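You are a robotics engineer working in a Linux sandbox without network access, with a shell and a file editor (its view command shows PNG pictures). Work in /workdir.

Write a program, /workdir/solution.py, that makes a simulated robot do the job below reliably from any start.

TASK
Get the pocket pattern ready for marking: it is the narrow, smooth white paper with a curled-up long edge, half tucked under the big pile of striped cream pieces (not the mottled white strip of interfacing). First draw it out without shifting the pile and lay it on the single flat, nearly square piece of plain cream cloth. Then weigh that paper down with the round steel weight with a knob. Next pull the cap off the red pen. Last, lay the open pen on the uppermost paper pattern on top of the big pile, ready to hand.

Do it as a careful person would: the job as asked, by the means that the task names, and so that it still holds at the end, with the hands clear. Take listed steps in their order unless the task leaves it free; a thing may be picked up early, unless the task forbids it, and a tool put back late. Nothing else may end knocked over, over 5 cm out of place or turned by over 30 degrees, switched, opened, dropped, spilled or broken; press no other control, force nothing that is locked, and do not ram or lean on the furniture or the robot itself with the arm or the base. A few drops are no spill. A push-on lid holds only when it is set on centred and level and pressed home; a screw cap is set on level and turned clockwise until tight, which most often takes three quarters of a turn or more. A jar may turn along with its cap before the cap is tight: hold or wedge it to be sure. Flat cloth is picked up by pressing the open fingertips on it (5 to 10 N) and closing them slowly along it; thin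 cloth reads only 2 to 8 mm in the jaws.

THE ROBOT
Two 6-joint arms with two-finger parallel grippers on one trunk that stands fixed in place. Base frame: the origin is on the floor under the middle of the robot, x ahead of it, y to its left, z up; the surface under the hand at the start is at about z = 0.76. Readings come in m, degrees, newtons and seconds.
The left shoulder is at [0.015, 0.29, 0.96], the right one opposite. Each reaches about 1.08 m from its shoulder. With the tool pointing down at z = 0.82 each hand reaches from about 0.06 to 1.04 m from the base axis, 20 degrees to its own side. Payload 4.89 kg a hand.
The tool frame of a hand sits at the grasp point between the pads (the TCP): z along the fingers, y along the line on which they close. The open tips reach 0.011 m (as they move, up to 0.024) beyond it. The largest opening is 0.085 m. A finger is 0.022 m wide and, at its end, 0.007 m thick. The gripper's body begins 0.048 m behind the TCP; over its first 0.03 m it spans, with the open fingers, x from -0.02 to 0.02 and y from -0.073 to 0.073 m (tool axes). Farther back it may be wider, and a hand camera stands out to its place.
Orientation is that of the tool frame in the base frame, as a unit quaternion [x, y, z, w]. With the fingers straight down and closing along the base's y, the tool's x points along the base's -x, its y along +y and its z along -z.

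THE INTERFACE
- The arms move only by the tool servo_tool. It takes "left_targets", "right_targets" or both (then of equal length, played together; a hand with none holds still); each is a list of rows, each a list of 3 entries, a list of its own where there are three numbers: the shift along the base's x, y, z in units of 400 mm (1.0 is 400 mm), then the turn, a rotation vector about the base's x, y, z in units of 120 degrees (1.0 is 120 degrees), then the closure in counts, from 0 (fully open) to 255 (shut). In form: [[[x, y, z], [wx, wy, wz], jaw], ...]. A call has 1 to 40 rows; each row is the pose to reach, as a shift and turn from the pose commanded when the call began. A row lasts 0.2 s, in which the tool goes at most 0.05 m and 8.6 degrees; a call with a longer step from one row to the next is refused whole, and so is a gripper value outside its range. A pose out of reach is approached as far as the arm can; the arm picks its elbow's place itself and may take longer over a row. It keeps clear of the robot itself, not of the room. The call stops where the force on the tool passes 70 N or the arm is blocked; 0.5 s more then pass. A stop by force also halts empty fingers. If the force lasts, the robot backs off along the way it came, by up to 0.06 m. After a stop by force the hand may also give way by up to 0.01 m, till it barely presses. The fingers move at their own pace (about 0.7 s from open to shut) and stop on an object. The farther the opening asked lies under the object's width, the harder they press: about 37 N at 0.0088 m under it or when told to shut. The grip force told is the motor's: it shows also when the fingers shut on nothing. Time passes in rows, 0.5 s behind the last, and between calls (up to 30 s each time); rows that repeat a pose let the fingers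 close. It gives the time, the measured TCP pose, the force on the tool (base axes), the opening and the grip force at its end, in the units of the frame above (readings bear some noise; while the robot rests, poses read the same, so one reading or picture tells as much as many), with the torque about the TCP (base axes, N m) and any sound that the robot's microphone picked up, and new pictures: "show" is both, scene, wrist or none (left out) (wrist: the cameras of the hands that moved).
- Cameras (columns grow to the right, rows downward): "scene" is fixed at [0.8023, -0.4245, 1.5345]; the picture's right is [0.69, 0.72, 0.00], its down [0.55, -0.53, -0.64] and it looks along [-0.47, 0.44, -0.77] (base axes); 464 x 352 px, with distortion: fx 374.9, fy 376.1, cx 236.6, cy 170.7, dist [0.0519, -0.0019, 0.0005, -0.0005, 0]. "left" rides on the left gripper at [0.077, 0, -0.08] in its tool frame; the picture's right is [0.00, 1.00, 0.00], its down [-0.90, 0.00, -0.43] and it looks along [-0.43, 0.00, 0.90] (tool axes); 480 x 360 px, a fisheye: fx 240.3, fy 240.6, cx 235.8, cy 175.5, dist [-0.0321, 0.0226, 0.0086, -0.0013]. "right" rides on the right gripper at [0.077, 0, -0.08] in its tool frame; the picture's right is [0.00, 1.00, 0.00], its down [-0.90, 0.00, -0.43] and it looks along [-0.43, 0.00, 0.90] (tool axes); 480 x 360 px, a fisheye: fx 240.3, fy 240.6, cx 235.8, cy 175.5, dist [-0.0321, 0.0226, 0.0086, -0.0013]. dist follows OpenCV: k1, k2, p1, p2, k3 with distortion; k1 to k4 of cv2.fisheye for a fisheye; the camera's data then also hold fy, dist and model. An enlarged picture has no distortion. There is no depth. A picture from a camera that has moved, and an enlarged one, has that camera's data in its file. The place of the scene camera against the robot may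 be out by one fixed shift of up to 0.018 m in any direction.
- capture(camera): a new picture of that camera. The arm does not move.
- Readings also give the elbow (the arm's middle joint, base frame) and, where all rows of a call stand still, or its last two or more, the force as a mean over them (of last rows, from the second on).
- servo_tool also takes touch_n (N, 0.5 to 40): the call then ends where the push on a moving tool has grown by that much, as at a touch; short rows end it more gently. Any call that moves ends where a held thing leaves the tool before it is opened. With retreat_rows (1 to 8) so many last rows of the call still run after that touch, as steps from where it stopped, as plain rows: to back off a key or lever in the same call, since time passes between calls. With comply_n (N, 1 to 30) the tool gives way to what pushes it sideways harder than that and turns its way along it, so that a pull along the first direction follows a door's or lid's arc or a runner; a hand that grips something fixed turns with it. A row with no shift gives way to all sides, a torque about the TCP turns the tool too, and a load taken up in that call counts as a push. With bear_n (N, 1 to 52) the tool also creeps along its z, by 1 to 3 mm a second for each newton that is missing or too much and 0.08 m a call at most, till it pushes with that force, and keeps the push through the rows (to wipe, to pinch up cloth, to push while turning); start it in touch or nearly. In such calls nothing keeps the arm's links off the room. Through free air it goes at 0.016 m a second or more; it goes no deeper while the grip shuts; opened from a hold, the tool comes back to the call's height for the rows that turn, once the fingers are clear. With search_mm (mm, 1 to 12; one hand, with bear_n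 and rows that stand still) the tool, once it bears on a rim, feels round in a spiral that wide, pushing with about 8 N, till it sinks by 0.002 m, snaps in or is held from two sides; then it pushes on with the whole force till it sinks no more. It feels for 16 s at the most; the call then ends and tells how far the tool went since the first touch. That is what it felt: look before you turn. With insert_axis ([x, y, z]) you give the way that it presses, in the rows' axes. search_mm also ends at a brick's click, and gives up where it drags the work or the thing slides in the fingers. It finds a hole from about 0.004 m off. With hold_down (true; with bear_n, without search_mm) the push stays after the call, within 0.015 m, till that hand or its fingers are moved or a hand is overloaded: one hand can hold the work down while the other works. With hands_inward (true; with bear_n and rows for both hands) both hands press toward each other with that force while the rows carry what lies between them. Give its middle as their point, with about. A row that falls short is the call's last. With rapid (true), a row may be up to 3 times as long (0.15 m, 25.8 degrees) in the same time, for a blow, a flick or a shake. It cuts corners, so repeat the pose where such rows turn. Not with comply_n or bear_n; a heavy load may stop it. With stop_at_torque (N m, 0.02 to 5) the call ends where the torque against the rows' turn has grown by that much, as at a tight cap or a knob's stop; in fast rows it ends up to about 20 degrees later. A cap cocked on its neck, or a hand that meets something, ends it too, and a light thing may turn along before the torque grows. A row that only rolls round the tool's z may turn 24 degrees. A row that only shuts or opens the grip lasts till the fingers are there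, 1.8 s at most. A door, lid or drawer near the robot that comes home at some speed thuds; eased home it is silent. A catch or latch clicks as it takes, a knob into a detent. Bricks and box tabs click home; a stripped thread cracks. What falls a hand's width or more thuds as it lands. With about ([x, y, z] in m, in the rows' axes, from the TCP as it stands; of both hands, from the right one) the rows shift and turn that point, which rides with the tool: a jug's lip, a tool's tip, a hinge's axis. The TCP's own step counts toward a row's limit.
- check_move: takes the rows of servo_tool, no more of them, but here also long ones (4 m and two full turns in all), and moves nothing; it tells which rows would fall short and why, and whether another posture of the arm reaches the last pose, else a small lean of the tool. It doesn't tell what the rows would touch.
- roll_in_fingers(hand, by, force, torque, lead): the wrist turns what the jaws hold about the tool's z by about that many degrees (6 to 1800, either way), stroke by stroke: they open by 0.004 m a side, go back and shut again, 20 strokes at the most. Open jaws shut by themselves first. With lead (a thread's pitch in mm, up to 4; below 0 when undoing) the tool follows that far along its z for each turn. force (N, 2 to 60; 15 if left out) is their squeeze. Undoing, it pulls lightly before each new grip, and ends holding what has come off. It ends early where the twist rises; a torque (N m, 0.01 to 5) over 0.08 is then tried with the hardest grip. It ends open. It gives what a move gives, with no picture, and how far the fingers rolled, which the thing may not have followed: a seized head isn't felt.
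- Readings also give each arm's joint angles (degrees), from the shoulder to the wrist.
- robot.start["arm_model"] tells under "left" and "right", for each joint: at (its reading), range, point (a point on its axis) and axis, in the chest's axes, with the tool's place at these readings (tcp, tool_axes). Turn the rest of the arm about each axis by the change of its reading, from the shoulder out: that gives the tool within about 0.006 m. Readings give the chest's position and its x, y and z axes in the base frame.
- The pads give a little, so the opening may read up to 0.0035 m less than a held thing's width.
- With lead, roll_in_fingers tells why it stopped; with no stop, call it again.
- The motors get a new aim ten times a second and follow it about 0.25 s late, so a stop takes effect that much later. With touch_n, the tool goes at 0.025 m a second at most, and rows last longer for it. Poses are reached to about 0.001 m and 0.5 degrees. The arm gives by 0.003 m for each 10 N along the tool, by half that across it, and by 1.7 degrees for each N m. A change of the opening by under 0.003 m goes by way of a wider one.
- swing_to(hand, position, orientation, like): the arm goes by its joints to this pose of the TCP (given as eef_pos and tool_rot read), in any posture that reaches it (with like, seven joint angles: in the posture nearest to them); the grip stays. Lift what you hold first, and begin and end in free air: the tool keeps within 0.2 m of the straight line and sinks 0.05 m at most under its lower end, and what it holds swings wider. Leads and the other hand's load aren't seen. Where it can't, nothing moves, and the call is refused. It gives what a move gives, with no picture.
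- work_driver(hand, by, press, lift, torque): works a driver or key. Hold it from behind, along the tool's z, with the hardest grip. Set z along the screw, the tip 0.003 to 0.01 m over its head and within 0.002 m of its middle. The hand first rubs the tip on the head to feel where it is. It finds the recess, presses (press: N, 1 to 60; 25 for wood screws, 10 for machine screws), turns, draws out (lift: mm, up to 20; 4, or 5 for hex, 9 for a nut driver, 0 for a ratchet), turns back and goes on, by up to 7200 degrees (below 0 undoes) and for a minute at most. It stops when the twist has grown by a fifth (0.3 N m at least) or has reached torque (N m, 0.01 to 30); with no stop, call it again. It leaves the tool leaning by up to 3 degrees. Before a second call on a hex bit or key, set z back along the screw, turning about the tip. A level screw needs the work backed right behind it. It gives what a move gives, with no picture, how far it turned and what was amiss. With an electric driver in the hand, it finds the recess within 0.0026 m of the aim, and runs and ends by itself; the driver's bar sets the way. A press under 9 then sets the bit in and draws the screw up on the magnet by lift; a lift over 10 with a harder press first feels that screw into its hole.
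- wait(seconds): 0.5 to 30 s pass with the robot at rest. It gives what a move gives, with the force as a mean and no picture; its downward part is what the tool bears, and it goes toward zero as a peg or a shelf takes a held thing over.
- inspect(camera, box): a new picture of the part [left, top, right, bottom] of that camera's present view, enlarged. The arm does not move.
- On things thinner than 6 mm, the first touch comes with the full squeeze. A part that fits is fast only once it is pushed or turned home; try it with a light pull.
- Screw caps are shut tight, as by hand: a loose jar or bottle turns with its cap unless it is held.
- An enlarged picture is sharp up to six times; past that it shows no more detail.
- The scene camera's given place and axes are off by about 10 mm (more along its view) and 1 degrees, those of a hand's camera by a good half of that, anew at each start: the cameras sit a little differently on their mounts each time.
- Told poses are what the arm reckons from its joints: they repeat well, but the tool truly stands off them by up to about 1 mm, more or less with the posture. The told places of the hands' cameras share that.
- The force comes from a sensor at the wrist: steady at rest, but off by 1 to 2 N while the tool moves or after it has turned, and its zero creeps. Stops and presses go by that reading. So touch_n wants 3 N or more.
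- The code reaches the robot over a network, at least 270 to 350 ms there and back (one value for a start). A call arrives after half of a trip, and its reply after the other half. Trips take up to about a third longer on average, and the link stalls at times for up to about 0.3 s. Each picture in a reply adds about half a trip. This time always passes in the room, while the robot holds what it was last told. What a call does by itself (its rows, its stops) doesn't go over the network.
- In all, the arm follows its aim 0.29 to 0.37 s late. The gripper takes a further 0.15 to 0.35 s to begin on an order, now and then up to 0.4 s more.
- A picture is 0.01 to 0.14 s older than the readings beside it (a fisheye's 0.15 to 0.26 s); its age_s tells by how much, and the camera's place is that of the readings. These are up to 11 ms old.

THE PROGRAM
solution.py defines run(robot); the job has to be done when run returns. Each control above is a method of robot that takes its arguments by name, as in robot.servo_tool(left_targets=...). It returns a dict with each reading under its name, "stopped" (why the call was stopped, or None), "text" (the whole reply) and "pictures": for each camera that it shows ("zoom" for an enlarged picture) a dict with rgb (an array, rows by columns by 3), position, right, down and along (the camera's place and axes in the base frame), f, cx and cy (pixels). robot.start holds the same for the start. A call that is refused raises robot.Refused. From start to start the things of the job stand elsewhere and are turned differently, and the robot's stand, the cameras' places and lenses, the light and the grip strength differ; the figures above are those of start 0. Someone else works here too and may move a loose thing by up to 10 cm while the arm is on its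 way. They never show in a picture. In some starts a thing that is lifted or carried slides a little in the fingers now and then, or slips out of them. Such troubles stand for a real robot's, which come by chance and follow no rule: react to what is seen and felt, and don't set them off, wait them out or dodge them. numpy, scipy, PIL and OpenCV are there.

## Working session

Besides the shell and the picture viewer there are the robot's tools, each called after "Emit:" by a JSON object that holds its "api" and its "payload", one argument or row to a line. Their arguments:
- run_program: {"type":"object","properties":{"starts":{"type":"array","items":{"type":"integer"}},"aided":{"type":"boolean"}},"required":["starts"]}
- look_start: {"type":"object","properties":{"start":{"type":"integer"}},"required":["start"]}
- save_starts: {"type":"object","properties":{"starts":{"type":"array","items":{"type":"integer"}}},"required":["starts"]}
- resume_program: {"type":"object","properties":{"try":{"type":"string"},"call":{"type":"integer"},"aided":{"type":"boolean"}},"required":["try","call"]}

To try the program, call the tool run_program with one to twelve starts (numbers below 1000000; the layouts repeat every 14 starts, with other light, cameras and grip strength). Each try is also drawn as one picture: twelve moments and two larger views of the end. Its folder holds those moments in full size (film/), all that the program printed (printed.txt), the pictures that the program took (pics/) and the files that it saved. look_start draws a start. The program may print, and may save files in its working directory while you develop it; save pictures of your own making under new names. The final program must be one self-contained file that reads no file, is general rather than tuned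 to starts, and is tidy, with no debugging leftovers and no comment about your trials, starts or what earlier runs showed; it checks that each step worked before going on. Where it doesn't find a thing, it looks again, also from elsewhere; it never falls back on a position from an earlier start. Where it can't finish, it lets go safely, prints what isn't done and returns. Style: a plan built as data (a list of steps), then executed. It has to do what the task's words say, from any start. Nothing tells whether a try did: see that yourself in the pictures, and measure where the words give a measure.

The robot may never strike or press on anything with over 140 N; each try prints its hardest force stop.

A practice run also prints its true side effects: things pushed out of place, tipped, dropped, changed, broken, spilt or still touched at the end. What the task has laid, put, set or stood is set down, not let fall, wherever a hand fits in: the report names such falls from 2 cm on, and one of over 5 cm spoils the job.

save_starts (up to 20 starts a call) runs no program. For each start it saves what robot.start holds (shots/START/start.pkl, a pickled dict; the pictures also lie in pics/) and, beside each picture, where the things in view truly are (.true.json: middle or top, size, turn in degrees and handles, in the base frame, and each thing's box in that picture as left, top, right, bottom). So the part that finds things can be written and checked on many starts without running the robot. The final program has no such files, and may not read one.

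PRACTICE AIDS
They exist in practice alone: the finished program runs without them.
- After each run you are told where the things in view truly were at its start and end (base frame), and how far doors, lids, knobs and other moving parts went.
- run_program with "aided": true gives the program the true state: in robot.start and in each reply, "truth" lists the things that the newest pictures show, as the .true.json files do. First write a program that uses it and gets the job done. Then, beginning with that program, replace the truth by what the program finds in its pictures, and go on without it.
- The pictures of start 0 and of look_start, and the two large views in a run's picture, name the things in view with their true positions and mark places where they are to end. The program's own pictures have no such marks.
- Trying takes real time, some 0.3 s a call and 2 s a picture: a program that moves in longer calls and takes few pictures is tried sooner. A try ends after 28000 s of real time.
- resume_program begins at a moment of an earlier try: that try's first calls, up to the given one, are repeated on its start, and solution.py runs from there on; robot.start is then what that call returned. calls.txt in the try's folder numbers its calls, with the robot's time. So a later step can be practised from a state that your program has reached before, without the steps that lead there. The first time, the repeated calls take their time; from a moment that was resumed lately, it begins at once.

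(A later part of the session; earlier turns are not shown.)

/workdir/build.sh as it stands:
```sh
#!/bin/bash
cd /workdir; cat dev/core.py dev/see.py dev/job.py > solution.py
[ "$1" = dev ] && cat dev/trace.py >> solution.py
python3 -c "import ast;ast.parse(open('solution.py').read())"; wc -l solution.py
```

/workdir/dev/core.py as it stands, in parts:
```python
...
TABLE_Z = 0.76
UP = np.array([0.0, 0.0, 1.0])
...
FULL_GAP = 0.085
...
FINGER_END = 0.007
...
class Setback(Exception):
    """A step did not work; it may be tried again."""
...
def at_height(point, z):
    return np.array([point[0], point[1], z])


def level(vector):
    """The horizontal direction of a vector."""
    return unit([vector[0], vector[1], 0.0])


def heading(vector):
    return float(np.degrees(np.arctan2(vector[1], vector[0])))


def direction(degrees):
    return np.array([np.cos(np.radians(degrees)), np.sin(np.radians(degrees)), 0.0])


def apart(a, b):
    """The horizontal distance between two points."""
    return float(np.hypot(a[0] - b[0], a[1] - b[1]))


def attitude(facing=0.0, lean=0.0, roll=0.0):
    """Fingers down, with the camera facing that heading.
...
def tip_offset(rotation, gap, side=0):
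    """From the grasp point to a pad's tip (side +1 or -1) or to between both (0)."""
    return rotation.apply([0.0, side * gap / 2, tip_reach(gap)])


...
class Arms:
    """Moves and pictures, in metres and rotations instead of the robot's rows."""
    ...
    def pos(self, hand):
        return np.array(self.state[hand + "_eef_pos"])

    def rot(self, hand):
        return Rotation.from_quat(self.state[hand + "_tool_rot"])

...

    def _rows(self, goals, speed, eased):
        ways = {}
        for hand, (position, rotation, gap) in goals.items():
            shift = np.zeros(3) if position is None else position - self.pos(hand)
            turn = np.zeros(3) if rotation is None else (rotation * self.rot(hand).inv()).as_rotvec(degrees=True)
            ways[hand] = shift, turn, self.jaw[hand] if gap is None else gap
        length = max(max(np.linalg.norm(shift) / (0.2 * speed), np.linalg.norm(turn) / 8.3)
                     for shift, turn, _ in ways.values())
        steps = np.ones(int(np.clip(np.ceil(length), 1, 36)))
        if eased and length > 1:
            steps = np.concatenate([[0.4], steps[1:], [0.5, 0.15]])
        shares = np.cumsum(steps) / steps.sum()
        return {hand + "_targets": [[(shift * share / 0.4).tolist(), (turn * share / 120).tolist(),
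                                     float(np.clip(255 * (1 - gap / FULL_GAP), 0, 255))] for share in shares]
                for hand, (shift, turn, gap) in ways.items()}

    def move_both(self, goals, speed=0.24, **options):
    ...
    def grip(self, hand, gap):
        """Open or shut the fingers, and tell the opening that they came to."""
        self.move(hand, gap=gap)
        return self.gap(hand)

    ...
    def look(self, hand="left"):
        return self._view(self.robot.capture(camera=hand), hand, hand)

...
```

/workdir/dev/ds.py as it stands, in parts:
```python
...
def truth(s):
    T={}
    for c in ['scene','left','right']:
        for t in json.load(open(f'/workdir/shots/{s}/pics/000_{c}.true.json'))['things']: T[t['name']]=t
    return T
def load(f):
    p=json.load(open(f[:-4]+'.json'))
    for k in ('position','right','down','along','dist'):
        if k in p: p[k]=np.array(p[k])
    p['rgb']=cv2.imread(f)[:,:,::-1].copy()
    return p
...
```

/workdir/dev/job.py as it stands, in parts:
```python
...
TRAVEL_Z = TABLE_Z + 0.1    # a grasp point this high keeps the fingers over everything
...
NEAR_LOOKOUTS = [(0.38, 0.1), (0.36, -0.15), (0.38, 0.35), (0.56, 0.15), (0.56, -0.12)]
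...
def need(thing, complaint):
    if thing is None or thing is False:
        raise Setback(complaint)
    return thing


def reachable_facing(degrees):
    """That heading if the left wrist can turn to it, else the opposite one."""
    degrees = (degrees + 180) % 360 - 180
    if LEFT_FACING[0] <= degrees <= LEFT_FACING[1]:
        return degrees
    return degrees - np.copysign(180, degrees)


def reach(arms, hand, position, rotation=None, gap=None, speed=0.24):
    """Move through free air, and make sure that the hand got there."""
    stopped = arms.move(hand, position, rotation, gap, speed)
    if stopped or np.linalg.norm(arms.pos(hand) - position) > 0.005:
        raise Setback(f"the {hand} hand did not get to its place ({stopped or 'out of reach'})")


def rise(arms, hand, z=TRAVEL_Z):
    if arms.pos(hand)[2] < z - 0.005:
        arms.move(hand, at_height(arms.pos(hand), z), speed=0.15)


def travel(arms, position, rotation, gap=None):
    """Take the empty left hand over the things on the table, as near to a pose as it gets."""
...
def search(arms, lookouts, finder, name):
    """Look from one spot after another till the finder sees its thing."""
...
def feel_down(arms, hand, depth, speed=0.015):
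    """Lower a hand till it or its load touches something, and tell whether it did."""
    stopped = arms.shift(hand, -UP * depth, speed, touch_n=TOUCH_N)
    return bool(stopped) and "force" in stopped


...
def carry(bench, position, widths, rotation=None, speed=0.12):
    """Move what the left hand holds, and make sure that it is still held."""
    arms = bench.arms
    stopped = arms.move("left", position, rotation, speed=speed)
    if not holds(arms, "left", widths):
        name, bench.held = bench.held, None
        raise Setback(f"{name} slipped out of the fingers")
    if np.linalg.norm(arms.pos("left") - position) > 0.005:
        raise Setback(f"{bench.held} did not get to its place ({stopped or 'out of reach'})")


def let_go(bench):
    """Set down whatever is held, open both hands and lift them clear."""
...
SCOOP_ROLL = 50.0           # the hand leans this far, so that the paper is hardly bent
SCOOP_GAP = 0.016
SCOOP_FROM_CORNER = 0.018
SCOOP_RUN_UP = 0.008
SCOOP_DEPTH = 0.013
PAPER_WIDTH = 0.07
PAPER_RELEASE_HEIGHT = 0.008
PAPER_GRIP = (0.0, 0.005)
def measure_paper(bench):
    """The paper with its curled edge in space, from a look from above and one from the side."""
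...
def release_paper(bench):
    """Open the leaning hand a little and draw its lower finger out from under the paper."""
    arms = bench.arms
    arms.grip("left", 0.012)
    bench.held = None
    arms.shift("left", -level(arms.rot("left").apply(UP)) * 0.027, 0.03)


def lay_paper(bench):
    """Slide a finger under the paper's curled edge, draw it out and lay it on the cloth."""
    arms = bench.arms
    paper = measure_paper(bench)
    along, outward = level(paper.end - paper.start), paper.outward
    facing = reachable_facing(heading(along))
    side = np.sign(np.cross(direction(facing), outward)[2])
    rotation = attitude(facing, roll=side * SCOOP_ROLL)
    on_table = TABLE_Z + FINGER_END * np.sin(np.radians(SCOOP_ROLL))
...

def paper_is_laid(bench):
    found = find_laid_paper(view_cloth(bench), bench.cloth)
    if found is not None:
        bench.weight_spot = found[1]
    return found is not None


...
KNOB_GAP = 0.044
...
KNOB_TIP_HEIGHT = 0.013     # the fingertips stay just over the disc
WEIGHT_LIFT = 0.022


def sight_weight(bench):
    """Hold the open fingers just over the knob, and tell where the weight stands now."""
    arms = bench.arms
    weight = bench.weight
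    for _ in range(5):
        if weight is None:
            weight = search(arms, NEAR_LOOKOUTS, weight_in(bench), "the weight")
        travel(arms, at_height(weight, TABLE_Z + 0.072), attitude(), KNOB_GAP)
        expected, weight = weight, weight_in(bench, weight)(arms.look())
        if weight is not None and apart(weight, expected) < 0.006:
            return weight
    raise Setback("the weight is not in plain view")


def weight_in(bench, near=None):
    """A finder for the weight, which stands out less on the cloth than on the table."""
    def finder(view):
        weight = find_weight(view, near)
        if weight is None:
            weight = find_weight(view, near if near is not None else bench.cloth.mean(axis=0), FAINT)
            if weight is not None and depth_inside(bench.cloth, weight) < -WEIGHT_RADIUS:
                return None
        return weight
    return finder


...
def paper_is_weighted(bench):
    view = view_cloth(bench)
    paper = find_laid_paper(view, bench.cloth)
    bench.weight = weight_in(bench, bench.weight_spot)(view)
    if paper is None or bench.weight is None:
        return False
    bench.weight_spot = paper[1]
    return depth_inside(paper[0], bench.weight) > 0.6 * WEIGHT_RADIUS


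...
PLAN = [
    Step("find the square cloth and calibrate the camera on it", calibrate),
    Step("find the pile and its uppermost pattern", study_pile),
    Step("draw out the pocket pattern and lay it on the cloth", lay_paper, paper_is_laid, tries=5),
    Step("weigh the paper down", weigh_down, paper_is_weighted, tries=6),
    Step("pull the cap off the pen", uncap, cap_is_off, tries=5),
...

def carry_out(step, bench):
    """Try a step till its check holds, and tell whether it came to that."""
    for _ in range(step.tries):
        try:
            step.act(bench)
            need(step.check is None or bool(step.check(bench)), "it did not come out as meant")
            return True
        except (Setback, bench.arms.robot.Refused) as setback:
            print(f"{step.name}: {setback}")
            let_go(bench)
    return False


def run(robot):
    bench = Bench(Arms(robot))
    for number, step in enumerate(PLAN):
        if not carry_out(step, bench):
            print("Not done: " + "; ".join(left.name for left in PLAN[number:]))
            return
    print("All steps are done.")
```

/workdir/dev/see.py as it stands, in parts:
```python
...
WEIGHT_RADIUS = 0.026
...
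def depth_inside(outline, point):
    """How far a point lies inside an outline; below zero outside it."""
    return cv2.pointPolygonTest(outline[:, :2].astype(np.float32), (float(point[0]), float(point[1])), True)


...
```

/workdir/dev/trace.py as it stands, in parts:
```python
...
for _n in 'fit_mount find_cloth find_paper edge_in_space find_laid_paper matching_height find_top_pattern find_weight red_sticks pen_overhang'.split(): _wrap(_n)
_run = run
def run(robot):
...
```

Emit:
{"api": "resume_program", "payload": {
  "try": "009_start7",
  "call": 24
}}

```text
start 7: the program ran to its end; ended at 53 s after 36 calls; force stops 0; side effects: lining pattern is still touched; picture: runs/011_start7/film.png
truly, at the start (base frame, m): pocket pattern middle [0.549, -0.153, 0.761], its own corners [[0.603, -0.184, 0.76], [0.656, -0.125, 0.762], [0.486, -0.121, 0.768], [0.463, -0.194, 0.76]], 100% lying open; pressing cloth middle [0.347, 0.207, 0.76], its own corners [[0.47, 0.07, 0.76], [0.464, 0.349, 0.76], [0.225, 0.345, 0.761], [0.23, 0.065, 0.761]], 100% lying open; pattern weight middle [0.212, 0.022, 0.775], turned -162.0 degrees; red fabric pen middle [0.357, -0.117, 0.766], turned -180.0 degrees; sleeve head pattern middle [0.545, -0.266, 0.783], its own corners [[0.614, -0.345, 0.783], [0.651, -0.182, 0.783], [0.488, -0.189, 0.783], [0.424, -0.348, 0.783]], 100% lying open; sleeve vent pattern middle [0.521, -0.318, 0.783], its own corners [[0.614, -0.376, 0.783], [0.623, -0.254, 0.783], [0.439, -0.258, 0.783], [0.414, -0.386, 0.783]], 100% lying open; folded top sleeve middle [0.522, -0.331, 0.782], its own corners [[0.651, -0.173, 0.777], [0.662, -0.178, 0.78], [0.435, -0.163, 0.781], [0.429, -0.163, 0.778]], 54% lying open; folded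 side panel middle [0.513, -0.349, 0.777], its own corners [[0.661, -0.179, 0.772], [0.671, -0.184, 0.775], [0.427, -0.169, 0.775], [0.421, -0.169, 0.773]], 54% lying open; collar pattern middle [0.616, -0.323, 0.777], its own corners [[0.662, -0.356, 0.777], [0.685, -0.308, 0.777], [0.565, -0.275, 0.777], [0.552, -0.352, 0.777]], 100% lying open; folded front panel middle [0.5, -0.364, 0.772], its own corners [[0.674, -0.179, 0.767], [0.684, -0.184, 0.769], [0.422, -0.169, 0.77], [0.416, -0.168, 0.767]], 53% lying open; pin box lid middle [0.683, 0.074, 0.79], turned to -0.0 degrees (shut 0.0, open 175.0); folded back panel middle [0.498, -0.361, 0.763], its own corners [[0.686, -0.182, 0.761], [0.696, -0.186, 0.764], [0.416, -0.172, 0.764], [0.41, -0.171, 0.761]], 55% lying open; pin box middle [0.683, 0.074, 0.773], turned -173.0 degrees; cuff pattern middle [0.607, -0.435, 0.76], its own corners [[0.689, -0.483, 0.76], [0.67, -0.388, 0.76], [0.532, -0.389, 0.76], [0.538, -0.478, 0.76]], 100% lying open; interfacing strip middle [0.593, -0.03, 0.761], its own corners [[0.709, -0.081, 0.764], [0.69, 0.008, 0.76], [0.498, 0.022, 0.762], [0.466, -0.063, 0.761]], 100% lying open; pen cap middle [0.355, -0.175, 0.766], turned 180.0 degrees
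truly, at the end (base frame, m): pocket pattern middle [0.55, -0.099, 0.823], its own corners [[0.603, -0.126, 0.806], [0.657, -0.078, 0.839], [0.487, -0.071, 0.842], [0.463, -0.132, 0.802]], 94% lying open; pressing cloth middle [0.347, 0.207, 0.76], its own corners [[0.47, 0.07, 0.76], [0.464, 0.349, 0.76], [0.225, 0.345, 0.761], [0.23, 0.065, 0.761]], 100% lying open; pattern weight middle [0.212, 0.022, 0.775], turned -162.0 degrees; red fabric pen middle [0.357, -0.117, 0.766], turned -180.0 degrees; sleeve head pattern middle [0.545, -0.266, 0.783], its own corners [[0.614, -0.345, 0.783], [0.651, -0.182, 0.783], [0.488, -0.189, 0.783], [0.424, -0.348, 0.783]], 100% lying open; interfacing strip middle [0.593, -0.03, 0.761], its own corners [[0.709, -0.081, 0.764], [0.69, 0.008, 0.76], [0.498, 0.022, 0.762], [0.466, -0.063, 0.761]], 100% lying open; pen cap middle [0.355, -0.175, 0.766], turned 180.0 degrees; pin box lid middle [0.683, 0.074, 0.79], turned to -0.0 degrees (shut 0.0, open 175.0); pin box middle [0.683, 0.074, 0.773], turned -173.0 degrees; folded top sleeve middle [0.522, -0.331, 0.782], its own corners [[0.651, -0.173, 0.777], [0.662, -0.178, 0.78], [0.435, -0.163, 0.781], [0.429, -0.163, 0.778]], 54% lying open; sleeve vent pattern middle [0.521, -0.318, 0.783], its own corners [[0.614, -0.376, 0.783], [0.623, -0.254, 0.783], [0.439, -0.258, 0.783], [0.414, -0.386, 0.783]], 100% lying open; folded pocket bag middle [0.58, -0.617, 0.803], its own corners [[0.48, -0.689, 0.798], [0.482, -0.678, 0.8], [0.684, -0.676, 0.81], [0.683, -0.687, 0.808]], 54% lying open; folded suiting middle [0.585, -0.618, 0.789], its own corners [[0.396, -0.524, 0.776], [0.392, -0.527, 0.786], [0.415, -0.721, 0.791], [0.425, -0.72, 0.783]], 52% lying open; folded side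 panel middle [0.513, -0.349, 0.777], its own corners [[0.661, -0.179, 0.772], [0.671, -0.184, 0.775], [0.427, -0.169, 0.775], [0.421, -0.169, 0.773]], 54% lying open; collar pattern middle [0.616, -0.323, 0.777], its own corners [[0.662, -0.356, 0.777], [0.685, -0.308, 0.777], [0.565, -0.275, 0.777], [0.552, -0.352, 0.777]], 100% lying open; folded lining middle [0.583, -0.642, 0.77], its own corners [[0.387, -0.541, 0.765], [0.397, -0.544, 0.773], [0.393, -0.741, 0.774], [0.383, -0.741, 0.765]], 54% lying open
truly, parts that move: pin box lid turns from 0 (shut) to 175 (open) degrees: -0 at the start, -0 to -0 on the way, -0 at the end
w is in reach
(0.397, 0.257) 20 [0.317 0.271 0.788] left hand would fall short: row 1, 2, 3, 4 (row 1: the arm would meet the robot's body; short by 0.112 m and 6.0 degrees; no clear posture reaches the last pose from here; it does with the tool turned by [-7.0, 18.0, -23.0] degrees about the base axes)
(0.397, 0.257) 45 [0.319 0.236 0.788] left hand would fall short: row 1, 2, 3, 4 (row 1: the arm would meet the robot's body; short by 0.129 m and 17.0 degrees; no clear posture reaches the last pose from here; it does with the tool turned by [25.0, 5.0, 16.0] degrees about the base axes)
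(0.397, 0.207) 0 [0.327 0.247 0.788] left hand would fall short: row 2 (row 2: the arm would meet the robot's body; short by 0.005 m and 0.0 degrees; another posture of the arm reaches the last pose)
(0.397, 0.207) -20 [0.345 0.269 0.788] every row is in reach
(0.397, 0.207) -40 [0.369 0.283 0.788] every row is in reach
(0.397, 0.207) -60 [0.397 0.288 0.788] every row is in reach
(0.397, 0.207) -90 [0.437 0.277 0.788] every row is in reach
(0.397, 0.207) 20 [0.317 0.221 0.788] left hand would fall short: row 1, 2, 3, 4 (row 1: the arm would meet the robot's body; short by 0.093 m and 6.0 degrees; no clear posture reaches the last pose from here; it does with the tool turned by [-7.0, 18.0, -23.0] degrees about the base axes)
(0.397, 0.207) 45 [0.319 0.186 0.788] left hand would fall short: row 1, 2, 3, 4 (row 1: the arm would meet the robot's body; short by 0.092 m and 14.0 degrees; no clear posture reaches the last pose from here; it does with the tool turned by [3.0, 12.0, -8.0] degrees about the base axes)
(0.447, 0.307) 0 [0.377 0.347 0.788] every row is in reach
(0.447, 0.307) -20 [0.395 0.369 0.788] every row is in reach
(0.447, 0.307) -40 [0.419 0.383 0.788] every row is in reach
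(0.447, 0.307) -60 [0.447 0.388 0.788] every row is in reach
(0.447, 0.307) -90 [0.487 0.377 0.788] every row is in reach
(0.447, 0.307) 20 [0.367 0.321 0.788] left hand would fall short: row 2, 3, 4 (row 2: the arm would meet the robot's body; short by 0.043 m and 0.0 degrees; no clear posture reaches the last pose from here; it does with the tool turned by [-12.0, 3.0, -8.0] degrees about the base axes)
(0.447, 0.307) 45 [0.369 0.286 0.788] left hand would fall short: row 1, 2, 3, 4 (row 1: the arm would meet the robot's body; short by 0.127 m and 16.0 degrees; no clear posture reaches the last pose from here; it does with the tool turned by [11.0, 11.0, 0.0] degrees about the base axes)
```

```bash
cd /workdir && cat runs/011_start7/printed.txt | cut -c1-420
```

```text
{'stopped': None, 'text': "left hand would fall short: row 1, 2, 3, 4 (row 1: the arm would meet the robot's body; short by 0.048 m and 0.0 degrees; no clear posture reaches the last pose from here; it does with the tool turned by [0.0, 10.0, -11.0] degrees about the base axes)", 'left hand would fall short': "row 1, 2, 3, 4 (row 1: the arm would meet the robot's body; short by 0.048 m and 0.0 degrees; no clear postu
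(0.347, 0.207) 0 [0.277 0.247 0.788] left hand would fall short: row 1, 2, 3, 4 (row 1: the arm would meet the robot's body; short by 0.048 m and 0.0 degrees; no clear posture reaches the last pose from here; it does with the tool turned by [0.0, 10.0, -11.0] degrees about the base axes)
(0.347, 0.207) -20 [0.295 0.269 0.788] every row is in reach
(0.347, 0.207) -40 [0.319 0.283 0.788] every row is in reach
(0.347, 0.207) -60 [0.347 0.288 0.788] every row is in reach
(0.347, 0.207) -90 [0.387 0.277 0.788] every row is in reach
(0.347, 0.207) 20 [0.267 0.221 0.788] left hand would fall short: row 1, 2, 3, 4 (row 1: the arm would meet the robot's body; short by 0.135 m and 7.0 degrees; no clear posture reaches the last pose from here)
(0.347, 0.207) 45 [0.269 0.186 0.788] left hand would fall short: row 1, 2, 3, 4 (row 1: the arm would meet the robot's body; short by 0.127 m and 17.0 degrees; no clear posture reaches the last pose from here; it does with the tool turned by [21.0, 21.0, 0.0] degrees about the base axes)
(0.347, 0.257) 0 [0.277 0.297 0.788] left hand would fall short: row 1, 2, 3, 4 (row 1: the arm would meet the robot's body; short by 0.067 m and 0.0 degrees; no clear posture reaches the last pose from here; it does with the tool turned by [-11.0, 7.0, -8.0] degrees about the base axes)
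(0.347, 0.257) -20 [0.295 0.319 0.788] every row is in reach
(0.347, 0.257) -40 [0.319 0.333 0.788] every row is in reach
(0.347, 0.257) -60 [0.347 0.338 0.788] every row is in reach
(0.347, 0.257) -90 [0.387 0.327 0.788] every row is in reach
(0.347, 0.257) 20 [0.267 0.271 0.788] left hand would fall short: row 1, 2, 3, 4 (row 1: the arm would meet the robot's body; short by 0.158 m and 8.0 degrees; no clear posture reaches the last pose from here)
(0.347, 0.257) 45 [0.269 0.236 0.788] left hand would fall short: row 1, 2, 3, 4 (row 1: the arm would meet the robot's body; short by 0.163 m and 19.0 degrees; no clear posture reaches the last pose from here; it does with the tool turned by [21.0, 21.0, 0.0] degrees about the base axes)
(0.397, 0.257) 0 [0.327 0.297 0.788] every row is in reach
(0.397, 0.257) -20 [0.345 0.319 0.788] every row is in reach
(0.397, 0.257) -40 [0.369 0.333 0.788] every row is in reach
(0.397, 0.257) -60 [0.397 0.338 0.788] every row is in reach
(0.397, 0.257) -90 [0.437 0.327 0.788] every row is in reach
(0.397, 0.257) 20 [0.317 0.271 0.788] left hand would fall short: row 1, 2, 3, 4 (row 1: the arm would meet the robot's body; short by 0.112 m and 6.0 degrees; no clear posture reaches the last pose from here; it does with the tool turned by [-7.0, 18.0, -23.0] degrees about the base axes)
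(0.397, 0.257) 45 [0.319 0.236 0.788] left hand would fall short: row 1, 2, 3, 4 (row 1: the arm would meet the robot's body; short by 0.129 m and 17.0 degrees; no clear posture reaches the last pose from here; it does with the tool turned by [25.0, 5.0, 16.0] degrees about the base axes)
(0.397, 0.207) 0 [0.327 0.247 0.788] left hand would fall short: row 2 (row 2: the arm would meet the robot's body; short by 0.005 m and 0.0 degrees; another posture of the arm reaches the last pose)
(0.397, 0.207) -20 [0.345 0.269 0.788] every row is in reach
(0.397, 0.207) -40 [0.369 0.283 0.788] every row is in reach
(0.397, 0.207) -60 [0.397 0.288 0.788] every row is in reach
(0.397, 0.207) -90 [0.437 0.277 0.788] every row is in reach
(0.397, 0.207) 20 [0.317 0.221 0.788] left hand would fall short: row 1, 2, 3, 4 (row 1: the arm would meet the robot's body; short by 0.093 m and 6.0 degrees; no clear posture reaches the last pose from here; it does with the tool turned by [-7.0, 18.0, -23.0] degrees about the base axes)
(0.397, 0.207) 45 [0.319 0.186 0.788] left hand would fall short: row 1, 2, 3, 4 (row 1: the arm would meet the robot's body; short by 0.092 m and 14.0 degrees; no clear posture reaches the last pose from here; it does with the tool turned by [3.0, 12.0, -8.0] degrees about the base axes)
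(0.447, 0.307) 0 [0.377 0.347 0.788] every row is in reach
(0.447, 0.307) -20 [0.395 0.369 0.788] every row is in reach
(0.447, 0.307) -40 [0.419 0.383 0.788] every row is in reach
(0.447, 0.307) -60 [0.447 0.388 0.788] every row is in reach
(0.447, 0.307) -90 [0.487 0.377 0.788] every row is in reach
(0.447, 0.307) 20 [0.367 0.321 0.788] left hand would fall short: row 2, 3, 4 (row 2: the arm would meet the robot's body; short by 0.043 m and 0.0 degrees; no clear posture reaches the last pose from here; it does with the tool turned by [-12.0, 3.0, -8.0] degrees about the base axes)
(0.447, 0.307) 45 [0.369 0.286 0.788] left hand would fall short: row 1, 2, 3, 4 (row 1: the arm would meet the robot's body; short by 0.127 m and 16.0 degrees; no clear posture reaches the last pose from here; it does with the tool turned by [11.0, 11.0, 0.0] degrees about the base axes)
```

```bash
cd /workdir
python3 - <<'EOF'
import sys; sys.path.insert(0,'dev')
from ds import *
for s in range(14):
    T=truth(s)
    print(s, {k:np.round(T[k].get('middle',T[k].get('top')),3).tolist() for k in ('pattern weight','pressing cloth','red fabric pen') if k in T})
T=truth(0)
for k,t in T.items(): print(k, t.get('middle',t.get('top')), t.get('size'))
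EOF
```

```text
Traceback (most recent call last):
  File "<stdin>", line 5, in <module>
TypeError: unsupported operand type(s) for *: 'NoneType' and 'float'
```

View /workdir/runs/009_start7/film.png

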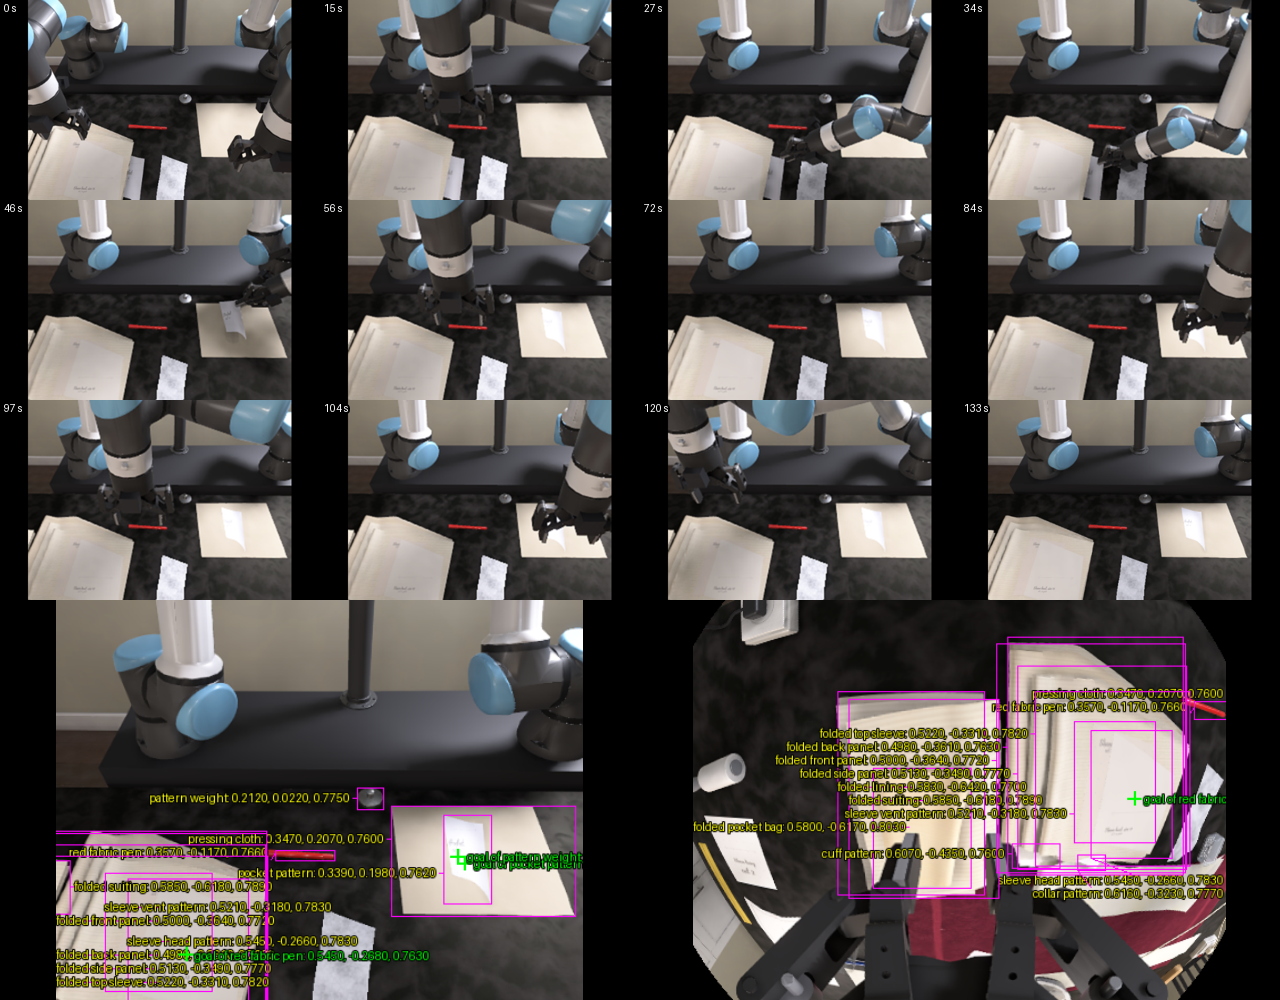

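```bash
cd /workdir && python3 - <<'EOF'
import sys; sys.path.insert(0,'dev')
from ds import *
T=truth(0)
print(T['pattern weight'])
for s in range(14):
    T=truth(s)
    print(s, {k:{a:b for a,b in T[k].items() if a in('middle','centre','pos','position','at')} for k in ('pattern weight','pressing cloth','red fabric pen') if k in T})
EOF
```

```text
{'name': 'pattern weight', 'centre': [0.289, -0.095, 0.775], 'size': [0.052, 0.052, 0.03], 'yaw': -175.0, 'tilt': 0, 'foot_top_z': [0.76, 0.79], 'box': [428, -45, 482, 14]}
0 {'pattern weight': {'centre': [0.289, -0.095, 0.775]}, 'pressing cloth': {'centre': [0.397, 0.207, 0.76]}, 'red fabric pen': {'centre': [0.407, -0.117, 0.766]}}
1 {'pattern weight': {'centre': [0.346, 0.019, 0.775]}, 'pressing cloth': {'centre': [0.397, 0.258, 0.76]}, 'red fabric pen': {'centre': [0.407, -0.067, 0.766]}}
2 {'pattern weight': {'centre': [0.304, -0.203, 0.775]}, 'pressing cloth': {'centre': [0.397, 0.207, 0.76]}, 'red fabric pen': {'centre': [0.407, -0.117, 0.766]}}
3 {'pattern weight': {'centre': [0.339, -0.035, 0.775]}, 'pressing cloth': {'centre': [0.397, 0.257, 0.76]}, 'red fabric pen': {'centre': [0.407, -0.067, 0.766]}}
4 {'pattern weight': {'centre': [0.28, -0.051, 0.775]}, 'pressing cloth': {'centre': [0.397, 0.258, 0.76]}, 'red fabric pen': {'centre': [0.407, -0.067, 0.766]}}
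5 {'pattern weight': {'centre': [0.313, 0.055, 0.775]}, 'pressing cloth': {'centre': [0.347, 0.257, 0.76]}, 'red fabric pen': {'centre': [0.357, -0.067, 0.766]}}
6 {'pattern weight': {'centre': [0.451, 0.056, 0.775]}, 'pressing cloth': {'centre': [0.397, 0.257, 0.76]}, 'red fabric pen': {'centre': [0.407, -0.067, 0.766]}}
7 {'pattern weight': {'centre': [0.212, 0.022, 0.775]}, 'pressing cloth': {'centre': [0.347, 0.207, 0.76]}, 'red fabric pen': {'centre': [0.357, -0.117, 0.766]}}
8 {'pattern weight': {'centre': [0.24, -0.155, 0.775]}, 'pressing cloth': {'centre': [0.347, 0.257, 0.76]}, 'red fabric pen': {'centre': [0.357, -0.067, 0.766]}}
9 {'pattern weight': {'centre': [0.323, -0.08, 0.775]}, 'pressing cloth': {'centre': [0.397, 0.257, 0.76]}, 'red fabric pen': {'centre': [0.407, -0.067, 0.766]}}
10 {'pattern weight': {'centre': [0.326, -0.085, 0.775]}, 'pressing cloth': {'centre': [0.447, 0.208, 0.76]}, 'red fabric pen': {'centre': [0.457, -0.117, 0.766]}}
11 {'pattern weight': {'centre': [0.461, 0.076, 0.775]}, 'pressing cloth': {'centre': [0.397, 0.258, 0.76]}, 'red fabric pen': {'centre': [0.407, -0.067, 0.766]}}
12 {'pattern weight': {'centre': [0.428, 0.037, 0.775]}, 'pressing cloth': {'centre': [0.347, 0.257, 0.76]}, 'red fabric pen': {'centre': [0.357, -0.067, 0.766]}}
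13 {'pattern weight': {'centre': [0.368, -0.024, 0.775]}, 'pressing cloth': {'centre': [0.447, 0.307, 0.76]}, 'red fabric pen': {'centre': [0.457, -0.017, 0.766]}}
```

```bash
cd /workdir && python3 - <<'EOF'
import re
p='dev/core.py'; s=open(p).read()
s=s.replace('''    def _rows(self, goals, speed, eased):
        ways = {}
        for hand, (position, rotation, gap) in goals.items():
            shift = np.zeros(3) if position is None else position - self.pos(hand)
            turn = np.zeros(3) if rotation is None else (rotation * self.rot(hand).inv()).as_rotvec(degrees=True)
            ways[hand] = shift, turn, self.jaw[hand] if gap is None else gap
        length = max(max(np.linalg.norm(shift) / (0.2 * speed), np.linalg.norm(turn) / 8.3)
                     for shift, turn, _ in ways.values())
        steps = np.ones(int(np.clip(np.ceil(length), 1, 36)))
        if eased and length > 1:
            steps = np.concatenate([[0.4], steps[1:], [0.5, 0.15]])
        shares = np.cumsum(steps) / steps.sum()
        return {hand + "_targets": [[(shift * share / 0.4).tolist(), (turn * share / 120).tolist(),
                                     float(np.clip(255 * (1 - gap / FULL_GAP), 0, 255))] for share in shares]
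                for hand, (shift, turn, gap) in ways.items()}
''','''    def _way(self, hand, position, rotation, gap=None):
        """The shift, the turn in degrees and the opening that take a hand to a pose."""
        shift = np.zeros(3) if position is None else position - self.pos(hand)
        turn = np.zeros(3) if rotation is None else (rotation * self.rot(hand).inv()).as_rotvec(degrees=True)
        return shift, turn, self.jaw[hand] if gap is None else gap

    @staticmethod
    def _row(shift, turn, gap):
        return [(shift / 0.4).tolist(), (turn / 120).tolist(), float(np.clip(255 * (1 - gap / FULL_GAP), 0, 255))]

    def _rows(self, goals, speed, eased):
        ways = {hand: self._way(hand, *goal) for hand, goal in goals.items()}
        length = max(max(np.linalg.norm(shift) / (0.2 * speed), np.linalg.norm(turn) / 8.3)
                     for shift, turn, _ in ways.values())
        steps = np.ones(int(np.clip(np.ceil(length), 1, 36)))
        if eased and length > 1:
            steps = np.concatenate([[0.4], steps[1:], [0.5, 0.15]])
        shares = np.cumsum(steps) / steps.sum()
        return {hand + "_targets": [self._row(shift * share, turn * share, gap) for share in shares]
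                for hand, (shift, turn, gap) in ways.items()}

    def can_reach(self, hand, positions, rotation):
        """Whether a hand gets to these places one after another, turned like that."""
        rows = [self._row(*self._way(hand, position, rotation)) for position in positions]
        return "fall short" not in self.robot.check_move(**{hand + "_targets": rows})["text"]
''')
open(p,'w').write(s)

p='dev/job.py'; s=open(p).read()
old=s[s.index('def lay_paper(bench):'):s.index('def paper_is_laid(bench):')]
new='''def laying_pose(bench, to_middle, contact):
    """A pose in which the held paper lies in the middle of the cloth and the arm can back off.

    Best is the paper square with the cloth, the hand leaning away from the robot.
    """
    arms = bench.arms
    sides = bench.cloth - np.roll(bench.cloth, 1, axis=0)
    away = heading(sides[np.argmax(sides[:, 0])])
    lean = heading(-arms.rot("left").apply(UP))
    for swing in (0, 25, 50, -25, 75, -50):
        turn = Rotation.from_euler("z", away + swing - lean, degrees=True)
        rotation = turn * arms.rot("left")
        tip = at_height(bench.cloth.mean(axis=0) - turn.apply(to_middle), contact + PAPER_RELEASE_HEIGHT)
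        laid, back = tip - tip_offset(rotation, 0.0), direction(away + swing)
        over = at_height(laid - back * 0.02, arms.pos("left")[2])
        if arms.can_reach("left", [over, laid, laid + back * 0.035, at_height(laid + back * 0.035, TRAVEL_Z)], rotation):
            return over, laid, rotation
    raise Setback("the arm cannot lay the paper on the cloth")


def lay_paper(bench):
    """Slide a finger under the paper's curled edge, draw it out and lay it on the cloth."""
    arms = bench.arms
    paper = measure_paper(bench)
    along, outward = level(paper.end - paper.start), paper.outward
    facing = reachable_facing(heading(along))
    side = np.sign(np.cross(direction(facing), outward)[2])
    rotation = attitude(facing, roll=side * SCOOP_ROLL)
    on_table = TABLE_Z + FINGER_END * np.sin(np.radians(SCOOP_ROLL))
    pinch = at_height(paper.start + along * SCOOP_FROM_CORNER, on_table)

    start = pinch + outward * SCOOP_RUN_UP - tip_offset(rotation, SCOOP_GAP, side)
    travel(arms, start + UP * 0.04, rotation, SCOOP_GAP)
    reach(arms, "left", start + UP * 0.006, rotation, speed=0.1)
    need(feel_down(arms, "left", 0.01, 0.006), "the finger did not meet the table")
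    need(bool(arms.pos("left")[2] < start[2] + 0.003), "something lies beside the paper's edge")
    contact = arms.tip("left", side)[2]
    arms.shift("left", -outward * (SCOOP_RUN_UP + SCOOP_DEPTH / 2), 0.015)
    arms.shift("left", -outward * SCOOP_DEPTH / 2 + UP * 0.001, 0.015)
    arms.grip("left", 0.0)
    bench.held = "the paper"

    carry(bench, arms.pos("left") + outward * 0.045 + UP * 0.004, PAPER_GRIP, speed=0.035)
    carry(bench, arms.pos("left") + outward * 0.01 + UP * 0.047, PAPER_GRIP)
    span = (paper.outline - pinch) @ along
    to_middle = along * (span.min() + span.max()) / 2 - outward * (PAPER_WIDTH / 2 - SCOOP_DEPTH)
    over, laid, rotation = laying_pose(bench, to_middle, contact)
    carry(bench, over, PAPER_GRIP, rotation, speed=0.13)
    carry(bench, laid, PAPER_GRIP, speed=0.06)
    release_paper(bench)


'''
s=s.replace(old,new)

old=s[s.index('def sight_weight(bench):'):s.index('def weight_in(bench')]
new='''def knob_attitude(bench, weight):
    """A way to turn the hand in which it reaches both the weight and its place on the paper."""
    way = [at_height(weight, TRAVEL_Z), at_height(weight, TABLE_Z + 0.03), at_height(bench.weight_spot, TABLE_Z + 0.03)]
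    for facing in (0.0, -45.0, -90.0, 45.0, -135.0):
        if bench.arms.can_reach("left", way, attitude(facing)):
            return attitude(facing)
    raise Setback("the weight is out of reach")


def sight_weight(bench):
    """Hold the open fingers just over the knob, and tell where the weight stands now."""
    arms = bench.arms
    weight = bench.weight
    for _ in range(5):
        if weight is None:
            weight = search(arms, NEAR_LOOKOUTS, weight_in(bench), "the weight")
        travel(arms, at_height(weight, TABLE_Z + 0.072), knob_attitude(bench, weight), KNOB_GAP)
        expected, weight = weight, weight_in(bench, weight)(arms.look())
        if weight is not None and apart(weight, expected) < 0.006:
            return weight
    raise Setback("the weight is not in plain view")


'''
s=s.replace(old,new)
s=s.replace("WEIGHT_LIFT = 0.022","WEIGHT_LIFT = 0.019")

old=s[s.index('def carry_out(step, bench):'):s.index('def run(robot):')]
new='''def attempt(step, part, bench):
    """Run a step's act or check; after a setback, let go safely and give False."""
    try:
        return part(bench) is not False
    except (Setback, bench.arms.robot.Refused) as setback:
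        print(f"{step.name}: {setback}")
        let_go(bench)
        return False


def carry_out(step, bench):
    """Try a step till its check holds, and tell whether it came to that."""
    for _ in range(step.tries):
        acted = attempt(step, step.act, bench)
        if acted if step.check is None else attempt(step, step.check, bench):
            return True
    return False


'''
s=s.replace(old,new)
s=s.replace("return depth_inside(paper[0], bench.weight) > 0.6 * WEIGHT_RADIUS","return bool(depth_inside(paper[0], bench.weight) > 0.6 * WEIGHT_RADIUS)")
s=s.replace('''    arms = bench.arms
    rise(arms, "right", TRAVEL_Z + 0.01)
    sticks''','''    arms = bench.arms
    if bench.cap is None:
        return False
    rise(arms, "right", TRAVEL_Z + 0.01)
    sticks''')
open(p,'w').write(s)

p='dev/trace.py'; s=open(p).read()
s=s[:s.index('_run = run')]+'''_cr = Arms.can_reach
def _cr2(self, *a):
    r = _cr(self, *a); print('    can_reach', a[0], np.round(a[1], 3).tolist(), r, file=_LOG, flush=True); return r
Arms.can_reach = _cr2
_att = attempt
def attempt(step, part, bench):
    r = _att(step, part, bench); print(f'== {part.__name__} -> {r}', file=_LOG, flush=True); return r
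_co = carry_out
def carry_out(step, bench):
    k = [s.name for s in PLAN].index(step.name)
    if _RESUME and k < _RESUME[1]: return True
    d = {n: (vars(v) if isinstance(v, (Paper, Stick)) else v) for n, v in vars(bench).items() if n != 'arms'}
    _pk.dump((d, bench.arms.mount, bench.arms.jaw), open(f'bench{k}.pkl', 'wb'))
    print(f'#### step {k} {step.name} after call {_CALLS[0]}', file=_LOG, flush=True)
    return _co(step, bench)
_CALLS = [0]
class _Count:
    def __init__(s, r): s._r = r
    def __getattr__(s, n):
        a = getattr(s._r, n)
        if n in ('start', 'Refused'): return a
        def g(*x, **k):
            _CALLS[0] += 1
            return a(*x, **k)
        return g
_run = run
_pr = print
def run(robot):
    _Bench = Bench
    if 'left' not in robot.start['pictures']: robot.start['pictures'] = robot.capture(camera='left')['pictures']
    def mk(a):
        global _B
        _B = _Bench(a)
        if _RESUME:
            d, a.mount, a.jaw = _pk.load(open(f'/workdir/runs/{_RESUME[0]}/bench{_RESUME[1]}.pkl', 'rb'))
            for n, v in d.items():
                if isinstance(v, dict): v = (Paper if 'outline' in v else Stick)(**v)
                setattr(_B, n, v)
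        return _B
    globals()['Bench'] = mk
    try: _run(_Count(robot))
    finally:
        _pk.dump(_VIEWS, open('views.pkl', 'wb')); np.save('mount.npy', _B.arms.mount)
'''
open(p,'w').write(s)
open('build.sh','w').write('''#!/bin/bash
# ./build.sh            clean;   ./build.sh dev [RUN STEP]  with logging (and bench state of RUN at STEP for resume_program)
cd /workdir; cat dev/core.py dev/see.py dev/job.py > solution.py
if [ "$1" = dev ]; then
  if [ -n "$2" ]; then echo "_RESUME = ('$2', $3)" >> solution.py; else echo "_RESUME = None" >> solution.py; fi
  cat dev/trace.py >> solution.py
fi
python3 -c "import ast;ast.parse(open('solution.py').read())"; wc -l solution.py
''')
EOF
./build.sh dev
```

```text
1268 solution.py
```

Emit:
{"api": "run_program", "payload": {
  "starts": [7]
}}

```text
start 7: the program ran to its end; ended at 321 s after 173 calls; force stops 0; side effects: none; picture: runs/012_start7/film.png
truly, at the start (base frame, m): pocket pattern middle [0.549, -0.153, 0.761], its own corners [[0.603, -0.184, 0.76], [0.656, -0.125, 0.762], [0.486, -0.121, 0.768], [0.463, -0.194, 0.76]], 100% lying open; pressing cloth middle [0.347, 0.207, 0.76], its own corners [[0.47, 0.07, 0.76], [0.464, 0.349, 0.76], [0.225, 0.345, 0.761], [0.23, 0.065, 0.761]], 100% lying open; pattern weight middle [0.212, 0.022, 0.775], turned -162.0 degrees; red fabric pen middle [0.357, -0.117, 0.766], turned -180.0 degrees; sleeve head pattern middle [0.545, -0.266, 0.783], its own corners [[0.614, -0.345, 0.783], [0.651, -0.182, 0.783], [0.488, -0.189, 0.783], [0.424, -0.348, 0.783]], 100% lying open; sleeve vent pattern middle [0.521, -0.318, 0.783], its own corners [[0.614, -0.376, 0.783], [0.623, -0.254, 0.783], [0.439, -0.258, 0.783], [0.414, -0.386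, 0.783]], 100% lying open; folded top sleeve middle [0.522, -0.331, 0.782], its own corners [[0.651, -0.173, 0.777], [0.662, -0.178, 0.78], [0.435, -0.163, 0.781], [0.429, -0.163, 0.778]], 54% lying open; folded side panel middle [0.513, -0.349, 0.777], its own corners [[0.661, -0.179, 0.772], [0.671, -0.184, 0.775], [0.427, -0.169, 0.775], [0.421, -0.169, 0.773]], 54% lying open; collar pattern middle [0.616, -0.323, 0.777], its own corners [[0.662, -0.356, 0.777], [0.685, -0.308, 0.777], [0.565, -0.275, 0.777], [0.552, -0.352, 0.777]], 100% lying open; folded front panel middle [0.5, -0.364, 0.772], its own corners [[0.674, -0.179, 0.767], [0.684, -0.184, 0.769], [0.422, -0.169, 0.77], [0.416, -0.168, 0.767]], 53% lying open; pin box lid middle [0.683, 0.074, 0.79], turned to -0.0 degrees (shut 0.0, open 175.0); folded back panel middle [0.498, -0.361, 0.763], its own corners [[0.686, -0.182, 0.761], [0.696, -0.186, 0.764], [0.416, -0.172, 0.764], [0.41, -0.171, 0.761]], 55% lying open; pin box middle [0.683, 0.074, 0.773], turned -173.0 degrees; cuff pattern middle [0.607, -0.435, 0.76], its own corners [[0.689, -0.483, 0.76], [0.67, -0.388, 0.76], [0.532, -0.389, 0.76], [0.538, -0.478, 0.76]], 100% lying open; interfacing strip middle [0.593, -0.03, 0.761], its own corners [[0.709, -0.081, 0.764], [0.69, 0.008, 0.76], [0.498, 0.022, 0.762], [0.466, -0.063, 0.761]], 100% lying open; pen cap middle [0.355, -0.175, 0.766], turned 180.0 degrees
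truly, at the end (base frame, m): pocket pattern middle [0.352, 0.221, 0.762], its own corners [[0.327, 0.165, 0.764], [0.391, 0.118, 0.765], [0.378, 0.288, 0.761], [0.302, 0.303, 0.761]], 100% lying open; pressing cloth middle [0.347, 0.207, 0.76], its own corners [[0.47, 0.07, 0.76], [0.464, 0.349, 0.76], [0.225, 0.345, 0.761], [0.23, 0.065, 0.761]], 100% lying open; pattern weight middle [0.343, 0.26, 0.776], turned -160.0 degrees; red fabric pen middle [0.357, -0.117, 0.766], turned -180.0 degrees; sleeve head pattern middle [0.545, -0.266, 0.783], its own corners [[0.614, -0.345, 0.783], [0.651, -0.182, 0.783], [0.488, -0.189, 0.783], [0.423, -0.348, 0.783]], 100% lying open; pen cap middle [0.355, -0.175, 0.766], turned 180.0 degrees; folded top sleeve middle [0.522, -0.331, 0.782], its own corners [[0.651, -0.173, 0.777], [0.662, -0.178, 0.78], [0.435, -0.163, 0.781], [0.429, -0.163, 0.778]], 54% lying open; sleeve vent pattern middle [0.521, -0.318, 0.783], its own corners [[0.614, -0.376, 0.783], [0.623, -0.254, 0.783], [0.439, -0.258, 0.783], [0.414, -0.386, 0.783]], 100% lying open; folded side panel middle [0.513, -0.349, 0.777], its own corners [[0.661, -0.179, 0.772], [0.671, -0.184, 0.775], [0.427, -0.169, 0.775], [0.421, -0.169, 0.773]], 54% lying open; folded back panel middle [0.498, -0.361, 0.763], its own corners [[0.686, -0.182, 0.761], [0.696, -0.186, 0.764], [0.416, -0.172, 0.764], [0.41, -0.171, 0.761]], 55% lying open; folded front panel middle [0.5, -0.364, 0.772], its own corners [[0.674, -0.179, 0.767], [0.684, -0.184, 0.769], [0.422, -0.169, 0.77], [0.416, -0.168, 0.767]], 53% lying open; folded pocket bag middle [0.58, -0.617, 0.803], its own corners [[0.48, -0.689, 0.798], [0.482, -0.678, 0.8], [0.684, -0.676, 0.81], [0.683, -0.687, 0.808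]], 54% lying open; folded suiting middle [0.585, -0.618, 0.789], its own corners [[0.396, -0.524, 0.776], [0.392, -0.527, 0.786], [0.415, -0.721, 0.791], [0.425, -0.72, 0.783]], 52% lying open; folded lining middle [0.583, -0.642, 0.77], its own corners [[0.387, -0.541, 0.765], [0.397, -0.544, 0.773], [0.393, -0.741, 0.774], [0.383, -0.741, 0.765]], 54% lying open; interfacing strip middle [0.593, -0.03, 0.761], its own corners [[0.709, -0.081, 0.764], [0.69, 0.008, 0.76], [0.498, 0.022, 0.762], [0.466, -0.063, 0.761]], 100% lying open; collar pattern middle [0.616, -0.323, 0.777], its own corners [[0.662, -0.356, 0.777], [0.685, -0.308, 0.777], [0.565, -0.275, 0.777], [0.552, -0.352, 0.777]], 100% lying open
truly, parts that move: pin box lid turns from 0 (shut) to 175 (open) degrees: -0 at the start, -0 to -0 on the way, -0 at the end
pull the cap off the pen: the red pen is not in plain view
pull the cap off the pen: the red pen is not in plain view
pull the cap off the pen: the red pen is not in plain view
pull the cap off the pen: the red pen is not in plain view
pull the cap off the pen: the red pen is not in plain view
Not done: pull the cap off the pen; lay the open pen on the uppermost pattern; take the hands clear
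```

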